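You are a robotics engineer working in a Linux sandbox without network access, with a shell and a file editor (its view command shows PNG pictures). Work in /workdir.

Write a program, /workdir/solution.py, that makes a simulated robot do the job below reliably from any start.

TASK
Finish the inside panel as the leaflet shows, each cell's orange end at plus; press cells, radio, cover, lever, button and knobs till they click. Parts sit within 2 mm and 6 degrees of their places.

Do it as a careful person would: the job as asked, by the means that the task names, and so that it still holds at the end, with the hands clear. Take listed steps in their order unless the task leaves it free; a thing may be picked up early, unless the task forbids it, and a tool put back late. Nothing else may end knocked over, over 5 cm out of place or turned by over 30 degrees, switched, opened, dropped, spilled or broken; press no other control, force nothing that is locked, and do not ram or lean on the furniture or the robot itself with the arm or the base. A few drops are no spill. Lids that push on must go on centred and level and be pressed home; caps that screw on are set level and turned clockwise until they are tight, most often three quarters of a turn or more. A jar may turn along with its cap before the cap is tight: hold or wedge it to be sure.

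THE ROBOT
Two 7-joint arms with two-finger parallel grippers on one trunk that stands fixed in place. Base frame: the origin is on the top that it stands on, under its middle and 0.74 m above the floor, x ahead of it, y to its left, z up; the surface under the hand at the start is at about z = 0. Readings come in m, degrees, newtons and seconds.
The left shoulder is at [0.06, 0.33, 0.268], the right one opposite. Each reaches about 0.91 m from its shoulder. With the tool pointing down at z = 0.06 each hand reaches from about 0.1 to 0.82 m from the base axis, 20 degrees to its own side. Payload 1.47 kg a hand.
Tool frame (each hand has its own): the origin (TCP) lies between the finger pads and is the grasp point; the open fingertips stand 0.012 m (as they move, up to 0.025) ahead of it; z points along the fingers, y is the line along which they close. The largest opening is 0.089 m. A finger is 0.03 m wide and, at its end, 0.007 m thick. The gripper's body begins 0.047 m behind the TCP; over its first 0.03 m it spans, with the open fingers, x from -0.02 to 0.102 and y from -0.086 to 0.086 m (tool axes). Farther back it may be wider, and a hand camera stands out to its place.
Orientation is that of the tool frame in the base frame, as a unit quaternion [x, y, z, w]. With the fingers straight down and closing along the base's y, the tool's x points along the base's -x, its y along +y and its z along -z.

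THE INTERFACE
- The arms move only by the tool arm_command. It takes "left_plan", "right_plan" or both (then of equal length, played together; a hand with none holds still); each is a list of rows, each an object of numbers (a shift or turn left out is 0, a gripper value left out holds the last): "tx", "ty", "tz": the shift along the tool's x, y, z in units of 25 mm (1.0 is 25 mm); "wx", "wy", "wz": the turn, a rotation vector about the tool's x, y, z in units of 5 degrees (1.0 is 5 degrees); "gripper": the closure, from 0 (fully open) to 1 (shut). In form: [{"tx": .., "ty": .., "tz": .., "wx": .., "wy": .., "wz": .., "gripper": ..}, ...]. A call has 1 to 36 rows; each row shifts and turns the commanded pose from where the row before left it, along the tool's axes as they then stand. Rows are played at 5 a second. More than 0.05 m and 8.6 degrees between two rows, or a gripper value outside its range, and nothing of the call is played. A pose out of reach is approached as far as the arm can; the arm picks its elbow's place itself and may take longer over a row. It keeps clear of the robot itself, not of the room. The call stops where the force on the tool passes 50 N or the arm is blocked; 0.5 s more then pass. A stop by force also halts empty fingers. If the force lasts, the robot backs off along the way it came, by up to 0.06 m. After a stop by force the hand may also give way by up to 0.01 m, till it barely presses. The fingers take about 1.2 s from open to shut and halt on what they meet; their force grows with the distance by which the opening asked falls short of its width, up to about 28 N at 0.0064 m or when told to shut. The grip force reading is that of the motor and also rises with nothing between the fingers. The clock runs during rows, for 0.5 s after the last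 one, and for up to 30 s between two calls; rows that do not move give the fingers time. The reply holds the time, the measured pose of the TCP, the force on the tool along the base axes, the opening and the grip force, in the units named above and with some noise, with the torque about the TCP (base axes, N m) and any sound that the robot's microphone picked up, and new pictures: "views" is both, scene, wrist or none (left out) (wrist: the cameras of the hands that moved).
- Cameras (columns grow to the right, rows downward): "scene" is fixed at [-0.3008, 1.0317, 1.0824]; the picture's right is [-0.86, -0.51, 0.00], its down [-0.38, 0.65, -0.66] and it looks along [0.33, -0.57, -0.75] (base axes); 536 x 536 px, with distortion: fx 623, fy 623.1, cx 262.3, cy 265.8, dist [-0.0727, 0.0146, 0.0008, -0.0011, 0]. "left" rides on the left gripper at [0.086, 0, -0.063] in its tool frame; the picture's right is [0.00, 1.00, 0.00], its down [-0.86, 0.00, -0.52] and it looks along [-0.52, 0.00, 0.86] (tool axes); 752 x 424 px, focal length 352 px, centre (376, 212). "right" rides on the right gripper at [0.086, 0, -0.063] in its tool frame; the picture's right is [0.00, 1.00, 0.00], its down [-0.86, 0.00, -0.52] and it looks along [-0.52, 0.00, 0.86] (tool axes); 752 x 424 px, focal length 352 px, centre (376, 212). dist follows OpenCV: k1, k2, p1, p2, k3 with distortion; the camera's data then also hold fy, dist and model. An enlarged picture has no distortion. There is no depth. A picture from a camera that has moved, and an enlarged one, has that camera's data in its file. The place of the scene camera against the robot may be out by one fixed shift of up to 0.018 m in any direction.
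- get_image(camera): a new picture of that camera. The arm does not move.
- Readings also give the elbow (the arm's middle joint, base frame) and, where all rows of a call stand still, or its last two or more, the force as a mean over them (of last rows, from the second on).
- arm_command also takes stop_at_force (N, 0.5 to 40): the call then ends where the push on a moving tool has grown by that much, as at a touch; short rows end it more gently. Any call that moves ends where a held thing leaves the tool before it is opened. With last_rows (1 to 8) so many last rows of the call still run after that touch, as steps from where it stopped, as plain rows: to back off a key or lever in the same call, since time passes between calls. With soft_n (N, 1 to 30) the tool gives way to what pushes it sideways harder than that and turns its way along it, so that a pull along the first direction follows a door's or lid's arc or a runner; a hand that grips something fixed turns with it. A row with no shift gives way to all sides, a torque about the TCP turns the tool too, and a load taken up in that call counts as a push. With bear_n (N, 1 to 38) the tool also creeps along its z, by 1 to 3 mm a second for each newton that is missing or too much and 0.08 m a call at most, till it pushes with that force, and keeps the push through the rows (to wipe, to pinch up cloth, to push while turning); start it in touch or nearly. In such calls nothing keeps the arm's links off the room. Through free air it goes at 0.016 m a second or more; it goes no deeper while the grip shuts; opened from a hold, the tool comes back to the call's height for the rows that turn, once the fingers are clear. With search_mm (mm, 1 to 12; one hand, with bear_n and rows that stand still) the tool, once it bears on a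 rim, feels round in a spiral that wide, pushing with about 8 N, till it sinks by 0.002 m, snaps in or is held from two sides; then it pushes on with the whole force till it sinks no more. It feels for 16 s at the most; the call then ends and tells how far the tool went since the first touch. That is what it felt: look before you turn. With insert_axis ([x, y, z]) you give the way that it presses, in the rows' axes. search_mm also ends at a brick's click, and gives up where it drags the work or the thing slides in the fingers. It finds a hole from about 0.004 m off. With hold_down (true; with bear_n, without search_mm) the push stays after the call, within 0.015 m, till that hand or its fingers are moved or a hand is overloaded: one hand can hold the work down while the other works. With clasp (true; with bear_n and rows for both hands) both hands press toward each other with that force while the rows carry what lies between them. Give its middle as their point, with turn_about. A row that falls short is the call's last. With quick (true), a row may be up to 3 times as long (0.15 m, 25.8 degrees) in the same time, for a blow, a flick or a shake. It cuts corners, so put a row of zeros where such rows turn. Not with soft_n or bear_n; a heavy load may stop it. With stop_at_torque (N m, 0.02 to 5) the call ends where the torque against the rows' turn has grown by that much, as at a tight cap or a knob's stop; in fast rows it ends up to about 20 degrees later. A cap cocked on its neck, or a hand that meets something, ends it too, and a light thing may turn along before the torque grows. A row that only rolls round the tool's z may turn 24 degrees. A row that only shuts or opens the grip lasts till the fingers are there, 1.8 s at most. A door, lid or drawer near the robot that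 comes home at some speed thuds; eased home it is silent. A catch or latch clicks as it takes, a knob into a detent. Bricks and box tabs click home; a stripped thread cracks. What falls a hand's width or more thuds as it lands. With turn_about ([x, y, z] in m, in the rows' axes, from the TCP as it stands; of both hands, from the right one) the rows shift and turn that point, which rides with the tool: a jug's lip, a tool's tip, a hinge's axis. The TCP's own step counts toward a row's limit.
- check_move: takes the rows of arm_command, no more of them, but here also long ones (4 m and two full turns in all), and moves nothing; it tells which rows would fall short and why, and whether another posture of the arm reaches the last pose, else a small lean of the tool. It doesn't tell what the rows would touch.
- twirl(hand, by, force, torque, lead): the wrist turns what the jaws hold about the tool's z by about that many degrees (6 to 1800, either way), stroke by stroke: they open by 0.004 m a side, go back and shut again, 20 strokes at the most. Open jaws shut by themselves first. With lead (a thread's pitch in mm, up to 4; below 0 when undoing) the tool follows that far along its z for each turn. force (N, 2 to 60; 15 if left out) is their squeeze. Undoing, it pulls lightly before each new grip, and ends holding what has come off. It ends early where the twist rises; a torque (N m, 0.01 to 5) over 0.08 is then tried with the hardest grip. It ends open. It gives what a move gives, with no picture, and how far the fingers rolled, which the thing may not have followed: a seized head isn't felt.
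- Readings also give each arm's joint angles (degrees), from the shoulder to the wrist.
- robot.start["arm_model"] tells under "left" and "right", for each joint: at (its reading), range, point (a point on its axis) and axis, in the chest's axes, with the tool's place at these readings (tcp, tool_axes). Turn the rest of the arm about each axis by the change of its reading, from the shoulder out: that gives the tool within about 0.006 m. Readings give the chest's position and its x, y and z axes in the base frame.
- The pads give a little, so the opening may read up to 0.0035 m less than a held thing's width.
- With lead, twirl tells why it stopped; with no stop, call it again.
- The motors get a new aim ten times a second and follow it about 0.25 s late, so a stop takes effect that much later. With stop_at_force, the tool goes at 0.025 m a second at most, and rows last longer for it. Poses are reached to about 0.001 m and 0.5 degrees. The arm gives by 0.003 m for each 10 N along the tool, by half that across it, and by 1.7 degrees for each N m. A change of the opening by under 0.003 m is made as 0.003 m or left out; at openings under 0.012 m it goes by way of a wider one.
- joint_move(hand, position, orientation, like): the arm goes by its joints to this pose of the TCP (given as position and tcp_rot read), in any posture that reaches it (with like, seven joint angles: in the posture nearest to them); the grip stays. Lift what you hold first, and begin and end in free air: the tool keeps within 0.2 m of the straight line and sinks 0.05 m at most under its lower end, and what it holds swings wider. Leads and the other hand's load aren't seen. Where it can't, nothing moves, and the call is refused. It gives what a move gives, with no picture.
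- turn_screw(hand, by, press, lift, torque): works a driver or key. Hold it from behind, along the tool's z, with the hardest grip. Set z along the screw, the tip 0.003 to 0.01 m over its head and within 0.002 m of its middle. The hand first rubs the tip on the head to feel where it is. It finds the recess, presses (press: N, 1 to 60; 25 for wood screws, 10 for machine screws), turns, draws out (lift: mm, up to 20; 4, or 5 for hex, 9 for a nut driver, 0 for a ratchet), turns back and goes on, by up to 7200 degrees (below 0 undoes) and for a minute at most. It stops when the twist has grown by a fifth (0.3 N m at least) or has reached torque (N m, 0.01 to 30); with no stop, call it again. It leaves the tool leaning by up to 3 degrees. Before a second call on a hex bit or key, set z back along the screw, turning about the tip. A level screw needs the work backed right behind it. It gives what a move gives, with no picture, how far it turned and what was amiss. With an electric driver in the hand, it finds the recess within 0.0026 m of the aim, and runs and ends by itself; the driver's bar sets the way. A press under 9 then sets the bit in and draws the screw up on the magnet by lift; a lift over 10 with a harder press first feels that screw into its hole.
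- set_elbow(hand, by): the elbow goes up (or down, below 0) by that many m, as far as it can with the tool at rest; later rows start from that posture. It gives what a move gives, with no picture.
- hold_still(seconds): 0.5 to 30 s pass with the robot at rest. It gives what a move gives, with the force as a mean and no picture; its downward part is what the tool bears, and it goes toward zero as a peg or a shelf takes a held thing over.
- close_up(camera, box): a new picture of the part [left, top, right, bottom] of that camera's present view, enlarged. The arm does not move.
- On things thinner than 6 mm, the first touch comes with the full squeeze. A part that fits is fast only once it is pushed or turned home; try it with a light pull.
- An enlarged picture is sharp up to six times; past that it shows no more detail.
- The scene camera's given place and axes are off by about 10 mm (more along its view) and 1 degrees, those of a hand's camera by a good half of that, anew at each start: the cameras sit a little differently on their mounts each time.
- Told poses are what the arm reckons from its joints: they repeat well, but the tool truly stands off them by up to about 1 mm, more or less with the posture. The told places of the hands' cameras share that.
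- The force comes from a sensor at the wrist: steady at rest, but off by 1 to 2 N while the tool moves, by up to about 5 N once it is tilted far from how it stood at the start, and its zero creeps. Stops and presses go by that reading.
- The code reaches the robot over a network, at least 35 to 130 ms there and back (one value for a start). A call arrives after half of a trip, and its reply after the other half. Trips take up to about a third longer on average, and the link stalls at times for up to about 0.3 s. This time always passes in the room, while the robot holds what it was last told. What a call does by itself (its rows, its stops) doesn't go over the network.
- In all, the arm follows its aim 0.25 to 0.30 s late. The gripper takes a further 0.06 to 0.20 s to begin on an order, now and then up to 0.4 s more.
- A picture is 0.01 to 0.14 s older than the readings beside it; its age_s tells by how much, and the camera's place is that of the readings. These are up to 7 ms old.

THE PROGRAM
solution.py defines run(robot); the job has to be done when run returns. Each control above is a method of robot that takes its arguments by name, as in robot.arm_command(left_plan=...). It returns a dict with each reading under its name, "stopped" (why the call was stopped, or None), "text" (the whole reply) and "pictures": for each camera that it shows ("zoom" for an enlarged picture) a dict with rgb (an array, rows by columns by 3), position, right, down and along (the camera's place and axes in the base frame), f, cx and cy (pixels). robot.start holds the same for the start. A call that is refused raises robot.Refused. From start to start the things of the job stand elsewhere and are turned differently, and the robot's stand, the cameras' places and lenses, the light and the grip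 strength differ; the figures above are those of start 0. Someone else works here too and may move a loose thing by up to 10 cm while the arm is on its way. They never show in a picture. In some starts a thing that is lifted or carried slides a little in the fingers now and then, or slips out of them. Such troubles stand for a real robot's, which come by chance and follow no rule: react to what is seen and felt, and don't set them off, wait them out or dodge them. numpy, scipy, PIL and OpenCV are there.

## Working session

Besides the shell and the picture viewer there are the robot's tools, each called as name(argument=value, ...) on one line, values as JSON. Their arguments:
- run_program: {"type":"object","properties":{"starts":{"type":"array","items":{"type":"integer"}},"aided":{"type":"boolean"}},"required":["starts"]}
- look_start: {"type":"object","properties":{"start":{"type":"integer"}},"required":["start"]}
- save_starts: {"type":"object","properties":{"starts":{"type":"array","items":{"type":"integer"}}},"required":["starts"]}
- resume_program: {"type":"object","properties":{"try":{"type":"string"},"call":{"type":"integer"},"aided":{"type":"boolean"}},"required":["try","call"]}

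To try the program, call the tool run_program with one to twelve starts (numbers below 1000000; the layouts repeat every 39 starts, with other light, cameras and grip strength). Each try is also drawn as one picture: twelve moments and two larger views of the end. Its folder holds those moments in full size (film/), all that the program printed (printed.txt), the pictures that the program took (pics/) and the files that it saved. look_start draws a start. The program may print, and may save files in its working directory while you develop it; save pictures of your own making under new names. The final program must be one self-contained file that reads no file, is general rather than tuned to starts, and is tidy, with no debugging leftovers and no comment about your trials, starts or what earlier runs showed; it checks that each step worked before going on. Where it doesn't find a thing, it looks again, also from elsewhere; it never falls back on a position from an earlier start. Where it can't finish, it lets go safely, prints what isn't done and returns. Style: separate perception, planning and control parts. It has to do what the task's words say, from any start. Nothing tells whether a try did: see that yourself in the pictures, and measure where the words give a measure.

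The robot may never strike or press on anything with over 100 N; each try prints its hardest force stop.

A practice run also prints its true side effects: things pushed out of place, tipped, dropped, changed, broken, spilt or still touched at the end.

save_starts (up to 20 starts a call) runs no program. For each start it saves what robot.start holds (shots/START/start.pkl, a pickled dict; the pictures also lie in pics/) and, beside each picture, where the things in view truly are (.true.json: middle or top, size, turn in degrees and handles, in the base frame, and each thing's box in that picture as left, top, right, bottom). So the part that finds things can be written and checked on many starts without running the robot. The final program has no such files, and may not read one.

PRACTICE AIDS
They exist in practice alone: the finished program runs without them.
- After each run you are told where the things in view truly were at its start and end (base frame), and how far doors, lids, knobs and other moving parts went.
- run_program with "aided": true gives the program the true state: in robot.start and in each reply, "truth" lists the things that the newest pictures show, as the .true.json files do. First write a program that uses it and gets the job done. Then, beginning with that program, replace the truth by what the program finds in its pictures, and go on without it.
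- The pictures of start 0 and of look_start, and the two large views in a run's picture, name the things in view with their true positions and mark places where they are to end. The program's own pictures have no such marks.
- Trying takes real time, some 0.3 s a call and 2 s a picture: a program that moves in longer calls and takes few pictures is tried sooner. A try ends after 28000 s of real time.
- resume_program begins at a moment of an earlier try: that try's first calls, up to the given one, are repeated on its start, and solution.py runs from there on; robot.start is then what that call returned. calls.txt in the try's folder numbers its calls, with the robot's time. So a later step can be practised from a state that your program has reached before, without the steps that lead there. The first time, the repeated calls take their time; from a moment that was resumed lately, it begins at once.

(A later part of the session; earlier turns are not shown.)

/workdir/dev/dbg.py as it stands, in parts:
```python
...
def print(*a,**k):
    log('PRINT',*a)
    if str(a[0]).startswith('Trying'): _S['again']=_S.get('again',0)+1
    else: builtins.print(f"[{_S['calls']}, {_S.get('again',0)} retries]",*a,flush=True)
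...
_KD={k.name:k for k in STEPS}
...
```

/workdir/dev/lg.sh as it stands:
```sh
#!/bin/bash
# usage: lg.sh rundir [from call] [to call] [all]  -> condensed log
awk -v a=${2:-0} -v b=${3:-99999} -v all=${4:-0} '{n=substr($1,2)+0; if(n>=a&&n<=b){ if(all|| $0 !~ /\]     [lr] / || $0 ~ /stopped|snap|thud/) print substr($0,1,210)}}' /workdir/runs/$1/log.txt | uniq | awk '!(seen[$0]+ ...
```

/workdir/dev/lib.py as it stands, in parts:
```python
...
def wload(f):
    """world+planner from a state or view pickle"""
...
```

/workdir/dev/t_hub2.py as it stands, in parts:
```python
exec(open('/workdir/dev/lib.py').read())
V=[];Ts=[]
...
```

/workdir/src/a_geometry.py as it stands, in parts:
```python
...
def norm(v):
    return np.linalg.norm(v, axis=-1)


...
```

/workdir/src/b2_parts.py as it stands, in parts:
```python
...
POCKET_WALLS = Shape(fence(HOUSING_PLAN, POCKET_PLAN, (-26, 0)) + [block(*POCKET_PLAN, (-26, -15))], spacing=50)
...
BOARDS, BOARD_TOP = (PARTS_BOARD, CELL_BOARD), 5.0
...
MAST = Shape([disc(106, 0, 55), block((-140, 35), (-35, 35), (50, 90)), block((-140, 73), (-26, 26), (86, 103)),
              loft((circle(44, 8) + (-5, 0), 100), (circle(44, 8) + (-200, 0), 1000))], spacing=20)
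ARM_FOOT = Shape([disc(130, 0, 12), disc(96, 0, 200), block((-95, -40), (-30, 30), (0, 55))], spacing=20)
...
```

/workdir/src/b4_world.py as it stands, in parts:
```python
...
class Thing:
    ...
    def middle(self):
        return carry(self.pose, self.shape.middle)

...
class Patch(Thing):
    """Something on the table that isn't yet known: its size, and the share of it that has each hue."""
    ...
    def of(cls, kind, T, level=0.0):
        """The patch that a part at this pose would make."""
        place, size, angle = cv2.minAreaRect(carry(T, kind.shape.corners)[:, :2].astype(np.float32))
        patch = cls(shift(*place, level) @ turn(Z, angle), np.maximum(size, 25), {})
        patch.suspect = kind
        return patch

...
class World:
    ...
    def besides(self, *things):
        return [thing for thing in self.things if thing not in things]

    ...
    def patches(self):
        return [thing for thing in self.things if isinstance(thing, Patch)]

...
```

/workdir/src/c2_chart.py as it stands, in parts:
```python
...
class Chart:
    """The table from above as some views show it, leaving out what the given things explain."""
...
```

```bash
cd /workdir && rm dev/resume.txt; dev/lg.sh 041_start264 300 365 1 | grep -v "joint_move\|plan_look" | cut -c1-230; grep -n "plan_push" runs/041_start264/log.txt | cut -c1-200
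```

```text
[300 565.7] ADVANCE lever
[301 568.3]     r grip 0.00 p [ 269.  -138.8  139.1] e [0.2 0.2 0.2] gap 88.8 F [ 0.1 -0.1 -0.1]   
[303 572.8]   recognise 6s [ 44.4 220.3] [56.6 98.4] ['lever'] -> ('lever', 0.89, False, array([ 48. , 217. ,   9.6]), 20, None)
[305 572.8]   recognise 9s [ 61.6 201.3] [10.9 32.2] ['button', 'thumb knob', 'privacy knob'] -> None
[309 596.6]   recognise 13s [ 61.6 201.3] [10.9 32.2] ['button', 'thumb knob', 'privacy knob', 'lever'] -> None
[309 596.6]   plan_take 6s right cost 18.4 tilt 5 w 35.0 open 49 short 0.0 grip [  -0.   -59.9   44.9  119.3 -119.3   15.7]
[309 596.6]   plan_push 0s [ 48.  217.    9.6] None
[310 617.6]     r grip 0.45 p [ -5.9 162.6 269.5] e [-0.2  0.2  0.2] gap 48.8 F [ 0.  -0.2 -0.1]   
[314 622.1]   confirm lever [-0.5 -0.1 -0.2 -0.1  0.1 -0. ] 0.99 [ 47.5 216.8   9.5]
[315 624.2]     r rows4  p [ 11.9 189.7  61.4] e [ 0.2 -0.5 -0.3] gap 48.8 F [ 0.  -0.1  0.1]   
[316 626.6]     r rows9 stop_at_force=6 p [ 14.4 191.8  25.4] e [ 0.4 -0.1 -0.4] gap 48.8 F [ 0.  -0.3  0.1]   
[317 628.3]     r grip 1.00 p [ 14.1 191.9  25.8] e [ 0.1  0.  -0. ] gap 34.8 F [-0.2 -0.3  0.2]   
[318 630.5]     r rows8  p [ 10.5 189.1  80.2] e [-0.2 -0.2 -0.4] gap 34.8 F [ 0.  -0.2 -1.1]   
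[319 630.5]   in hand lever [-0.5 -0.1  0.1 -0.  -0.2 -0.1] sup 0.77 0.91
[319 630.5] ADVANCE lever
[319 630.5]   plan_put 0s right cost 2.8 tilt 15 w 34.8 open 39 short 0 grip [  -0.   -60.1   45.1  119.3 -119.3   15.5]
[322 639.9]     r rows3  p [ 268.4 -199.2  121. ] e [-0.6 -0.4 -0.1] gap 34.8 F [ 0.2 -0.3 -0.9]   
[324 639.9]   in hand lever [-0.1  0.   0.1 -0.1 -0.2 -0. ] sup 0.77 0.92
[324 639.9]   socket housing moved [ 0.9 -0.5  0.  -0.  -0.   0. ] sup [0.7, 0.67] base [ 0.  0.  0.  0.  0. -0.] at [ 270.1 -139.1   43. ]
[325 642.6]     r rows3  p [ 270.  -199.4  108.3] e [ 0.1 -0.1  0.1] gap 34.8 F [-0.1 -0.3 -1. ]   
[326 646.4]     r rows16 stop_at_force=6 p [ 270.2 -198.8   89.2] e [0. 0. 0.] gap 34.8 F [ 0.  -0.2 -0.2] stopped in row 15   
[327 648.2]     r rows6 stop_at_force=18 p [ 270.4 -199.2   85.4] e [0. 0. 0.] gap 34.8 F [-0.8 -5.4 11.2]   
[327 648.2]   lowered to -2.63
[328 650.9]     r grip 0.56 p [ 271.  -198.9   88.7] e [0.6 0.3 3.3] gap 38.5 F [ 0.  -0.1 -0.2]   
[329 652.7]     r rows6  p [ 269.6 -191.4  134.9] e [0. 0. 0.] gap 38.5 F [ 0.  -0.2 -0.3]   
[329 652.7] ADVANCE lever
[329 652.7]   plan_press 0s right cost 0.6 tilt 0 w 0.0 open 0 short 0.0 grip [  -0.    -0.    24.3 -127.3  127.3    0. ]
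[330 654.4]     r grip 1.00 p [ 269.8 -191.2  135.3] e [0.2 0.2 0.4] gap 0.0 F [-0.1 -0.2 -0.1]   
[333 658.0]     r rows3  p [ 270.4 -139.6  106.4] e [ 0.3 -0.5  0.1] gap 0.0 F [-0.2 -0.2  0.1]   
[334 660.4]     r rows9 stop_at_force=14 p [ 270.8 -138.5   99.8] e [0. 0. 0.] gap 0.0 F [ 0.  -0.4  0.8] stopped in row 9 (  
[335 662.4]     r rows8 stop_at_force=28 p [ 270.7 -138.6   99.8] e [0. 0. 0.] gap 0.0 F [ 0.3 -0.2  0.5] stopped in row 7 (  
[336 664.9]     r rows11 stop_at_force=40 p [ 270.5 -139.    98.4] e [0. 0. 0.] gap 0.0 F [ 0.1 -0.5  1. ] stopped in row 10  snap 
[337 666.8]     r rows6  p [ 269.4 -139.5  153. ] e [-1.1 -0.5 -0.4] gap 0.0 F [ 0.  -0.2  0.1]   
[337 666.8]   pressed; clicks 1
[337 666.8] ADVANCE button
[338 669.5]     r grip 0.00 p [ 269.4 -139.4  152.8] e [-1.1 -0.4 -0.6] gap 88.4 F [ 0.1 -0.3  0. ]   
[340 671.9]   recognise 9s [365.  12.] [22. 24.] ['button', 'thumb knob', 'privacy knob'] -> ('button', 0.95, False, array([364.7,  11.7,   7.3]), 0, None)
[340 671.9]   plan_take 3s right cost 9.2 tilt 0 w 20.6 open 35 short 0.0 grip [ -0.    0.   32.5 180.    0.    0. ]
[341 686.9]     r grip 0.61 p [365.4 -21.7 179.1] e [ 0.4  0.1 -0.3] gap 34.3 F [ 0.2 -0.5  0. ]   
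[344 689.8]   confirm button [ 0.   0.7 -0.   0.   0.1 -0.5] 0.95 [364.7  12.4   7.2]
[345 692.0]     r rows4  p [365.1  12.2  68.4] e [ 0.2 -0.1 -0.1] gap 34.3 F [ 0.3 -0.4  0.2]   
[346 694.6]     r rows10 stop_at_force=6 p [365.   12.3  32.4] e [ 0.2 -0.1 -0.1] gap 34.3 F [ 0.4 -0.3  0.2]   
[347 696.3]     r grip 1.00 p [365.   12.3  32.3] e [ 0.2 -0.1 -0.2] gap 20.9 F [ 0.4 -0.3  0.1]   
[348 698.5]     r rows8  p [365.1  11.9  87.6] e [ 0.1 -0.4  0.3] gap 20.9 F [ 0.4 -0.4 -0.1]   
[349 698.5]   in hand button [-0.1  0.   0.3 -0.2 -0.1 -0.1] sup 0.89 0.88
[349 698.5] ADVANCE button
[349 698.5]   plan_put 0s right cost 0.6 tilt 0 w 20.9 open 25 short 0 grip [   0.2   -0.1   32.6 -179.8    0.1   -0.3]
[352 705.8]     r rows3  p [ 269.4 -139.   122.6] e [-0.5 -0.  -0. ] gap 20.9 F [ 0.2 -0.4  0. ]   
[354 705.8]   in hand button [-0.3 -0.   0.3 -0.1 -0.5  0. ] sup 0.85 0.89
[354 705.8]   socket housing moved [ 0.6 -0.9  0.  -0.   0.  -0. ] sup [0.78, 0.74] base [-0.3 -0.2 -0.1 -0.1  0.1  1.4] at [ 269.8 -138.1   66.9]
[355 708.8]     r rows3  p [ 268.8 -137.9  109.6] e [-0.5  0.  -0.2] gap 20.9 F [ 0.4 -0.4 -0.2]   
[356 710.6]     r rows9 stop_at_force=6 p [ 269.4 -137.9  105.4] e [0. 0. 0.] gap 20.9 F [ 0.3 -0.2 -0.1] stopped in row 6 (  
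[357 717.0]     r rows4 bear_n=6 search_mm=3.5 p [ 270.7 -138.6  100.7] e [0. 0. 0.] gap 20.9 F [-0.7  0.3  0.8] stopped in row 4 (right hand): it sank and bears again, or is held from two sides; the com  mande
[358 718.9]     r rows6 stop_at_force=18 p [ 270.4 -138.5  100.6] e [0. 0. 0.] gap 20.9 F [-0.1 -0.9  1.4] stopped in row 6 (  
[358 718.9]   lowered to 0.76
[359 720.3]     r grip 0.72 p [ 270.4 -138.5  100.6] e [0. 0. 0.] gap 24.4 F [ 0.5 -0.4  0. ]   
[360 722.2]     r rows6  p [ 270.6 -138.5  155.7] e [-0.  -0.2  0.1] gap 24.4 F [ 0.5 -0.2  0.2]   
[360 722.2] ADVANCE button
[360 722.2]   plan_press 0s right cost 0.6 tilt 0 w 0.0 open 0 short 0.0 grip [ -0.    0.   24.3 127.3 127.3  -0. ]
[361 724.0]     r grip 1.00 p [ 270.5 -138.6  155.4] e [-0.1 -0.3 -0.2] gap 0.0 F [ 0.2 -0.2 -0.1]   
[363 727.9]     r rows3  p [ 269.5 -138.2  113.2] e [-0.3 -0.1 -0.5] gap 0.0 F [ 0.3 -0.2  0.1]   
[364 730.2]     r rows9 stop_at_force=14 p [ 270.2 -137.8  107.1] e [0. 0. 0.] gap 0.0 F [ 0.5 -0.3  1.3] stopped in row 8 (  
[365 732.3]     r rows8 stop_at_force=28 p [ 269.9 -137.9  106.1] e [0. 0. 0.] gap 0.0 F [-0.4 -1.3  2. ] stopped in row 7 ( snap 
13:[309 596.6]   plan_push 0s [ 48.  217.    9.6] None
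128:[399 827.2]   plan_push 2s [ 105.7 -135.2   13. ] ('right cost 3.0 tilt 15 w 0.0 open 0 short 0.0 grip [ -0.   -0.5  25.2   0.  178.5 -23.5]', array([  72.2, -135.2,    3. ]), array([80.,  0.,  0.
```

```bash
cd /workdir && cat > dev/t_rest.py <<'E'
exec(open('/workdir/dev/lib.py').read())
def rest(f,extra=None):
    W,P,v,d=wload(f)
    if not d['items'] and extra is None: return
    n,T=extra or d['items'][0];k=_KD[n];W.things.append(Thing(k.shape,T,k))
    v.blockers=[b for b in v.blockers if b[0] not in (*BOARDS,MAST,ARM_FOOT,POCKET_WALLS)]+[(k.shape,T)]
    pt,size,_=d['extra']['patch'][:3];patch=Patch(pt,size[::-1] if 0 else size,{})
    big=(np.sort(size)>Patch.of(k,T).size+12).any()
    r=[p for p in Chart([v],W.besides(*W.patches)).patches(W.table) if p.size[0]>9 and norm(p.middle[:2]-pt[:2,3])<size.max()/2+10]
    if r: print(f[5:],big,[(p.size.round().tolist(),{h:round(float(x),2) for h,x in p.hues.items()}) for p in r],flush=True)
for f in sorted(glob.glob('runs/03[38]*/v*_rec_lever.pkl')+glob.glob('runs/033*/v*_rec_c[ao][rv]*.pkl')+glob.glob('runs/038*/v*_rec_cover.pkl')): rest(f)
E
OMP_NUM_THREADS=1 python3 dev/t_rest.py; dev/lg.sh 041_start264 399 425 1 | grep -v "joint_move\|plan_look" | cut -c1-200
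```

```text
033_start195/v0325_rec_lever.pkl False [([11.0, 40.0], {'blue': 1.0, 'red': 0.0, 'yellow': 0.0})]
033_start227/v0316_rec_lever.pkl True [([13.0, 55.0], {'blue': 1.0, 'red': 0.0, 'yellow': 0.0})]
033_start232/v0090_rec_carrier.pkl True [([10.0, 32.0], {'blue': 1.0, 'red': 0.0, 'yellow': 0.0})]
038_start252/v0396_rec_lever.pkl True [([21.0, 61.0], {'blue': 1.0, 'red': 0.0, 'yellow': 0.0})]
038_start252/v0434_rec_cover.pkl True [([19.0, 55.0], {'blue': 0.55, 'red': 0.0, 'yellow': 0.28})]
038_start259/v0314_rec_lever.pkl True [([15.0, 55.0], {'blue': 1.0, 'red': 0.0, 'yellow': 0.0})]
038_start264/v0303_rec_lever.pkl True [([11.0, 28.0], {'blue': 1.0, 'red': 0.0, 'yellow': 0.0})]
038_start264/v0385_rec_lever.pkl True [([12.0, 43.0], {'blue': 1.0, 'red': 0.0, 'yellow': 0.0})]
038_start264/v0407_rec_lever.pkl True [([11.0, 41.0], {'blue': 1.0, 'red': 0.0, 'yellow': 0.0})]
038_start264/v0429_rec_lever.pkl True [([12.0, 39.0], {'blue': 1.0, 'red': 0.0, 'yellow': 0.0})]
038_start264/v0451_rec_lever.pkl True [([12.0, 40.0], {'blue': 1.0, 'red': 0.0, 'yellow': 0.0})]
038_start303/v0302_rec_lever.pkl True [([10.0, 27.0], {'blue': 1.0, 'red': 0.0, 'yellow': 0.0})]
038_start303/v0382_rec_lever.pkl True [([11.0, 32.0], {'blue': 1.0, 'red': 0.0, 'yellow': 0.0})]
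038_start303/v0404_rec_lever.pkl True [([12.0, 32.0], {'blue': 1.0, 'red': 0.0, 'yellow': 0.0})]
038_start303/v0426_rec_lever.pkl True [([12.0, 34.0], {'blue': 1.0, 'red': 0.0, 'yellow': 0.0})]
038_start303/v0448_rec_lever.pkl True [([12.0, 37.0], {'blue': 1.0, 'red': 0.0, 'yellow': 0.0})]
[399 827.2]     r rows6  p [271.1 -34.8 131.2] e [-0.6  0.  -0.2] gap 0.0 F [ 0.  -0.5  0.2]   
[399 827.2]   pressed; clicks 1
[399 827.2] ADVANCE thumb knob
[399 827.2]   plan_take 2s left cost 6.8 tilt 0 w 8.2 open 22 short 0.0 grip [ -0.    0.   39.6   0.  180.    0. ]
[399 827.2]   plan_push 2s [ 105.7 -135.2   13. ] ('right cost 3.0 tilt 15 w 0.0 open 0 short 0.0 grip [ -0.   -0.5  25.2   0.  178.5 -23.5]', array([  72.2, -135.2,    3. ]), array([80.,  0.,  0.]))
[403 835.4]     r rows3  p [  72.  -126.9   63.4] e [-0.2 -0.5  0.4] gap 0.0 F [ 0.1 -0.2  0.5]   
[404 837.9]     r rows9 stop_at_force=6 p [  71.9 -135.5   28.4] e [-0.3  0.2  0.2] gap 0.0 F [ 0.1 -0.2  0.5]   
[405 842.5]     r rows20 stop_at_force=8 p [ 152.2 -135.3   28. ] e [ 0.   0.4 -0.2] gap 0.0 F [ 0.  -0.4  0.4]   
[406 843.4]     r rows1  p [ 147.7 -136.3   27.9] e [ 0.5 -0.6 -0.3] gap 0.0 F [ 0.2 -0.3  0.4]   
[407 845.5]     r rows7  p [ 147.2 -120.4   86.2] e [ 0.  -0.2  0. ] gap 0.0 F [ 0.2 -0.5  0.1]   
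[407 845.5] ADVANCE thumb knob
[408 848.4]     r grip 0.00 p [ 147.2 -120.3   86. ] e [ 0.  -0.1 -0.2] gap 88.8 F [ 0.2 -0.5  0.2]   
[411 851.6]   look round True [([181.0, -136.0], [27.0, 27.0])]
[414 855.4]   search 21s [ 181.2 -135.8    0. ] [26.8 26.8] thumb knob -> (0.88, array([ 179.8, -135.8,    9.8]), 37, None)
[414 855.4]   plan_take 1s right cost 15.1 tilt 22 w 26.6 open 41 short 0.0 grip [  -0.    -4.8   37.5 -119.3  119.3   15.7]
[415 878.9]     r grip 0.54 p [ 214.5 -136.3  179.1] e [-0.5 -0.5 -0.3] gap 40.5 F [ 0.1 -0.4  0.7]   
[419 884.8]   confirm thumb knob [ 0.   0.3  2.4 -0.5 -1.4  0.3] 0.99 [ 179.8 -135.4   12.2]
[420 886.8]     r rows3  p [ 202.2 -135.5   68.7] e [-0.6 -0.2  0.1] gap 40.5 F [ 0.1 -0.7  0.5]   
[421 889.3]     r rows9 stop_at_force=6 p [ 190.  -135.2   35. ] e [-0.1  0.2  0.1] gap 40.5 F [ 0.4 -0.7  0.6]   
[422 890.8]     r grip 1.00 p [ 189.7 -135.5   34.8] e [-0.4 -0.1 -0.1] gap 26.8 F [ 0.1 -0.6  0.7]   
[423 893.1]     r rows8  p [ 189.3 -135.2   89.4] e [-0.4  0.3 -0.4] gap 26.8 F [ 0.1 -0.7  0.4]   
[424 893.1]   in hand thumb knob [-0.4 -0.2  0.8 -0.1  0.6 -0.2] sup 0.65 0.83
[424 893.1] ADVANCE thumb knob
[424 893.1]   plan_put 0s right cost 2.4 tilt 16 w 26.8 open 31 short 0 grip [  -0.1   -5.9   37.9 -118.6  119.2   16.3]
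```

```bash
cd /workdir && ls && ls dev src runs | head -150 && wc -l src/*.py && cat dev/build.sh
```

```text
__pycache__
dev
log.txt
pics
runs
shots
solution.py
src
start0
dev:
ba.py
base.py
build.sh
cache_furn39.pkl
cache_furn43.pkl
cache_furn45.pkl
cache_furn47.pkl
cache_furn50.pkl
cache_furn57.pkl
cache_furn61.pkl
cache_furn64.pkl
cache_furn69.pkl
cases.pkl
dbg.py
e1.py
e2.py
e3.py
e4.py
e5.py
e6.py
ed.py
final_a.py
fit_button.pkl
fit_carrier.pkl
fit_cass.pkl
fit_cell.pkl
fit_cover.pkl
fit_housing.pkl
fit_lever.pkl
fit_radio.pkl
fit_red.pkl
fit_spindle.pkl
fit_thumb.pkl
force_push.py
kin.py
lay0.png
lay20.png
layouts.py
leaf_all.png
leafrect.py
lg.sh
lib.py
m1.png
m2.png
mj.py
mkcases.py
mont.py
mount0.pkl
mounts.pkl
o0.txt
o1.txt
ortho.py
p1.txt
p2.txt
param.py
pocket.py
rect.py
slips.py
slips2.py
t1.py
t_arm.py
t_arm2.py
t_btn.py
t_btn2.py
t_cal.py
t_carry.py
t_case.py
t_cast.py
t_col.py
t_col2.py
t_col3.py
t_col4.py
t_drag.py
t_fine.py
t_fing.py
t_furn.py
t_guess.py
t_hub.py
t_hub2.py
t_low.py
t_p3.py
t_p4.py
t_pale.py
t_patch.py
t_plan.py
t_press.py
t_press2.py
t_ref.py
t_ref2.py
t_rest.py
t_route.py
t_route2.py
t_s2.py
t_s3.py
t_search.py
t_self.py
t_self2.py
truth.py
x0.py
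x1.py
x2.py
x3.py
x4.py
x5.py

runs:
002_start1
004_start0
005_start0
006_start0
007_start0
008_start0
009_start0
010_start0
011_start0
012_start0
013_start0
014_start0
015_start0
016_start0
017_start0
018_start0
019_start0
020_start0
021_start39
021_start43
022_start39
022_start43
023_start45
023_start47
023_start48
023_start50
023_start52
023_start57
023_start61
023_start64
023_start69
023_start70
023_start73
023_start76
024_start78
025_start78
025_start79
025_start80
025_start83
026_start78
026_start79
026_start80
026_start83
   197 src/a_geometry.py
    57 src/b1_hand.py
   195 src/b2_parts.py
   106 src/b3_arm.py
   152 src/b4_world.py
   191 src/c1_fit.py
   142 src/c2_chart.py
   302 src/c3_parts.py
    74 src/d1_grips.py
   214 src/d2_room.py
   343 src/d3_moves.py
   129 src/e1_rig.py
    64 src/e2_mover.py
   234 src/e3_scout.py
   203 src/e4_fitter.py
    99 src/f_job.py
  2702 total
#!/bin/bash
# usage: build.sh [extra dev files]  -> solution.py
cd /workdir
python3 - "$@" <<'PY'
import glob,sys
parts=[open(f).read().rstrip('\n') for f in sorted(glob.glob('src/*.py'))+sys.argv[1:]]
open('solution.py','w').write('\n\n\n'.join(parts)+'\n')
PY
python3 -m py_compile solution.py && wc -l solution.py
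```

```bash
cd /workdir && cat src/e3_scout.py
```

```text
# ======================================================================================
# Control: looking
# ======================================================================================

class Scout:
    """Takes the pictures that keep the world's record of the table true."""
    BEARINGS = (95, 40, -15, -70)

    def __init__(self, mover):
        self.mover, self.rig, self.planner, self.world = mover, mover.rig, mover.planner, mover.world
        self.mount_support = {hand: 0.0 for hand in OTHER}
        self.surveys = 0
        self.remedies = []      # what is left to try should the part in work be missed
        self.doubt = 5          # the misfit up to which a patch is worth a look for it
        self.hunches = []       # matches for it that were too weak to act on at once

    def look(self, hand, points=None, margin=4.0, ignoring=()):
        """A view that knows what stands in it."""
        view = self.rig.look(hand, points, margin)
        view.blockers = [(finger_shape(round(self.world.gaps[whose])),
                          view.tool if whose == hand else self.rig.tool(whose)) for whose in OTHER]
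        view.blockers += [(thing.shape, thing.pose) for thing in self.world.besides(*ignoring) if thing.kind]
        return view

    def look_at_table(self, hand, thing, margin):
        """A close view of something that lies about; the board under it is set right on the way."""
        world, view = self.world, self.look(hand, thing.corners, margin, ignoring=[thing])
        boards = [board for board in world.furniture if board.shape in BOARDS]
        for board in boards:
            if board.shape.distance(carry(inverse(board.pose), thing.middle)) < 30:
                fit = fit_shape([(view, board.shape)], board.pose, (2, 2, 0, 0, 0, 0.5), shift(*thing.middle), 4)
                board.pose = fit.pose if fit.support > 0.35 else board.pose
        grounds = [other.shape for other in world.home(*STEPS) if other.kind is not CELL]
        view.foreign = foreign(view, world.furniture)
        view.taken = view.cover([item for item in view.blockers if item[0] not in grounds], 1).astype(np.float32)
        if isinstance(thing, Patch) and thing.suspect in PALE:
            view.taken[view.cover([(PEGS, board.pose) for board in boards if board.shape is PARTS_BOARD], 1)] = 1
        view.blockers += [(other.shape, other.pose) for other in world.furniture
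                          if other.shape in (*BOARDS, MAST, ARM_FOOT)]
        view.blockers.append((POCKET_WALLS, world.housing.pose @ SUNKEN))
        return view

    def calibrate(self, hand, open_view):
        views, gaps = [open_view], [self.world.gaps[hand]]
        for gap in (62, 35, 12):
            self.rig.set_gap(hand, gap, pause=1)
            views.append(self.rig.look(hand))
            gaps.append(self.world.gaps[hand])
        mount, support = find_mount(views, gaps)
        if support > self.mount_support[hand]:
            self.rig.mounts[hand], self.mount_support[hand] = mount, support

    def overviews(self):
        """Views of the whole table, from other places at each survey."""
        views, aside = [], (0, 14, -14)[self.surveys % 3]
        for hand in OTHER:
            mine = []
            for bearing in self.BEARINGS[::-SIDE[hand]]:
                try:
                    self.mover.take_up(self.planner.plan_overview(hand, min(bearing + aside, 100)))
                except Blocked:
                    continue
                mine.append(self.look(hand))
                if self.mount_support[hand] < 0.52:
                    self.calibrate(hand, mine[-1])
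            if (gains := find_gains(mine)) is not None:
                self.rig.gains[hand] = gains
            for view in mine:
                view.pose, view.gains = view.tool @ self.rig.mounts[hand], self.rig.gains[hand]
            views += mine
        if not views:
            raise Blocked('no camera could be brought over the table')
        return views

    def survey(self, keen=False):
        """Forgets where all loose things are and charts the table anew."""
        world = self.world
        unseen = [] if world.with_shape(EASEL) else [Thing(AHEAD, np.eye(4))]
        boards = [thing for thing in world.things if thing.shape in BOARDS]
        for thing in world.loose(*STEPS):
            if world.level_at(thing.middle[None, :2]) > BOARD_TOP + 1:
                world.lose(thing.kind, thing.pose)
        charted = [patch for patch in world.patches if patch.pose[2, 3] < BOARD_TOP + 1]
        world.things = world.besides(*world.loose(*STEPS), *charted) + unseen
        try:
            views = self.overviews()
        finally:
            world.things = world.besides(*unseen)
        self.surveys += 1
        world.table, found = find_furniture(views, world.besides(*boards, *world.patches))
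        world.things = world.besides(*(world.with_shape(thing.shape) for thing in found)) + found
        if world.with_shape(PARTS_BOARD) and not world.home(SPINDLE):
            world.things.append(Thing(SPINDLE.shape, world.with_shape(PARTS_BOARD).pose @ shift(*HOLDER), SPINDLE))
        world.things += Chart(views, world.besides(*world.patches)).patches(world.table, keen)

    def watcher(self, patch):
        """The hand whose camera has a good view of a patch from where it is, if any."""
        for hand in OTHER:
            camera = self.rig.tool(hand) @ self.rig.mounts[hand]
            local = carry(inverse(camera), patch.corners)
            in_frame = (np.abs(local[:, :2] / local[:, 2:] + (0, 0.2)) < (0.8, 0.35)).all()
            slant = tilt_of(unit(camera[:3, 3] - patch.middle))
            well_placed = in_frame and 150 < local[:, 2].mean() < 380 and 12 < slant < 42
            if well_placed and self.planner.in_sight(patch, camera[:3, 3]):
                return hand
        return None

    def face(self, patch):
        """Brings a camera to a new side of the patch; the hand is returned."""
        hand = None if patch.looks else self.watcher(patch)
        patch.looks.append(np.zeros(2))
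        if not hand:
            stand = self.planner.plan_look(patch)
            self.mover.take_up(stand)
            hand = stand.hand
        patch.looks[-1] = unit((carry(self.rig.tool(hand), CAMERA[:3, 3]) - patch.middle)[:2])
        return hand

    def chart_from(self, hand):
        """What this hand's camera shows of the table besides the things that are known."""
        return Chart([self.look(hand)], self.world.besides(*self.world.patches))

    def look_round(self, hand, patch):
        """Charts the table round a place where a part is missed; whatever is new there may be that part."""
        world, chart = self.world, self.chart_from(hand)
        for new in chart.patches(world.table):
            away = norm((new.middle - patch.middle)[:2])
            known = any(norm((new.middle - old.middle)[:2]) < 20 for old in world.patches if old is not patch)
            if STRAY_REACH / 2 < away < 220 and new.size[1] < 220 and not known:
                new.suspect, new.stray = patch.suspect, True
                world.things.append(new)
        around = patch.middle[:2] + circle(STRAY_REACH)
        would_show = not (patch.suspect in PALE and world.level_at(around).any())
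        if would_show and chart.bare[chart.inside(around)].mean() > 0.9:
            world.things.remove(patch)

    def identify(self, patch, wanted):
        """The part at a patch, or None. One view will do for a part that rests where the survey saw it."""
        kinds, again = sorted(filter(self.world.free_seats, STEPS), key=patch.misfit), len(patch.views) > 1
        kinds = [kind for kind in kinds if patch.misfit(kind) < patch.misfit(kinds[0]) + (4 if again else 1.3)]
        found = None if patch.stray else recognise(patch.views[-1], patch, kinds, self.world)
        patch.suspect = found.kind if found else patch.suspect
        if found and not found.leaning:
            return self.oriented(found, patch)
        kind = patch.suspect or (wanted if wanted in kinds[:4] else None)
        found = search(patch.views, patch, kind, self.world) if kind and again else None
        if found and found.quality > SURE_MATCH:
            return self.oriented(found, patch)
        if found and kind is wanted:
            self.hunches.append(right_way_round(patch.views, found) or found)
        return None

    def oriented(self, found, patch):
        """The match with its ends the right way round; if the views don't tell, None, and a better look is prepared."""
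        turned = right_way_round(patch.views if found.leaning else patch.views[-1:], found)
        if not turned:
            if patch.stray:
                self.world.things = self.world.besides(*self.world.strays(found.kind))
                patch = self.world.mark(found.kind, found.pose)
            patch.toward = found.pose[:2, :3] @ found.kind.badge.facing
        return turned

    def enter(self, found):
        """Puts a part on record in place of the patches that it explains."""
        thing = Thing(found.kind.shape, found.pose, found.kind, leaning=found.leaning)
        outline = cv2.convexHull(thing.corners[:, :2].astype(np.float32))
        explained = [patch for patch in self.world.patches
                     if cv2.pointPolygonTest(outline, tuple(patch.middle[:2]), True) > -8]
        self.world.things = self.world.besides(*explained, *self.world.strays(found.kind)) + [thing]

    def inspect(self, patch, wanted=None):
        """Looks at a patch from close by; it may turn out to be a part or, after three looks, none."""
        if len(patch.looks) >= 3:
            self.world.things.remove(patch)
            return
        hand = self.face(patch)
        if patch.stray and not patch.views:
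            self.look_round(hand, patch)
        if patch not in self.world.things:
            return
        margin = STRAY_REACH + 10 if patch.stray or (patch.views and not patch.suspect) else 14
        patch.views = patch.views[-1:] + [self.look_at_table(hand, patch, margin)]
        if found := self.identify(patch, wanted):
            self.world.things.remove(patch)
            self.enter(found)
            if (patch.size > Patch.of(found.kind, found.pose).size + 12).any():
                self.world.things += self.rest_of(patch, hand)

    def rest_of(self, patch, hand):
        """What the parts on record leave unexplained of a patch: parts that touch make one patch together."""
        return [rest for rest in self.chart_from(hand).patches(self.world.table)
                if rest.size[0] > 9 and patch.shape.distance(carry(inverse(patch.pose), rest.middle)) < 3]

    def suspect_boards(self, kind):
        """A pale part on a board doesn't show on a chart: each piece of the boards has to be searched."""
        for board in (thing for thing in self.world.furniture if thing.shape in BOARDS and kind in PALE):
            reach = np.maximum(board.shape.high[:2] - 35, 0)
            for x, y, _ in lattice((*-reach, 0), (*reach, 0), 2 * STRAY_REACH):
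                self.world.lose(kind, board.pose @ shift(x, y))

    def suspect_housing(self, kind):
        """Nor does what has fallen on the housing or its fixture."""
        for y in (-125, -60, 0, 60, 125):
            self.world.lose(kind, self.world.housing.pose @ shift(y=y))

    def follow_hunch(self):
        if self.hunches:
            best, = heaviest(self.hunches, 1)
            self.hunches = [other for other in self.hunches if apart(other.pose, best.pose)[0] > 10]
            self.enter(best)

    def expect(self, kind):
        """Starts afresh on the ways to find a part of this kind."""
        self.hunches, self.doubt = [], 5
        self.remedies = [self.survey, lambda: self.suspect_boards(kind), lambda: self.suspect_housing(kind),
                         lambda: self.survey(keen=True)] + [self.follow_hunch] * 3

    def find(self, kind):
        """A loose part of the kind, with what lies round it known too."""
        world = self.world
        while not world.loose(kind) or world.strays(kind):
            if likely := [patch for patch in world.patches if patch.misfit(kind) < self.doubt]:
                with contextlib.suppress(Blocked):
                    self.inspect(min(likely, key=lambda patch: patch.misfit(kind) + len(patch.looks) / 2), kind)
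            elif self.remedies:
                self.doubt = np.inf
                self.remedies.pop(0)()
            else:
                raise GiveUp(f'the {kind.name} is nowhere to be seen')
        thing = max(world.loose(kind), key=lambda thing: round(thing.middle[2] / 10))
        while near := [patch for patch in world.patches if len(patch.looks) < 2
                       and norm(patch.middle - thing.middle) < patch.shape.radius + thing.shape.radius + 45]:
            self.inspect(near[0])
        return thing
```

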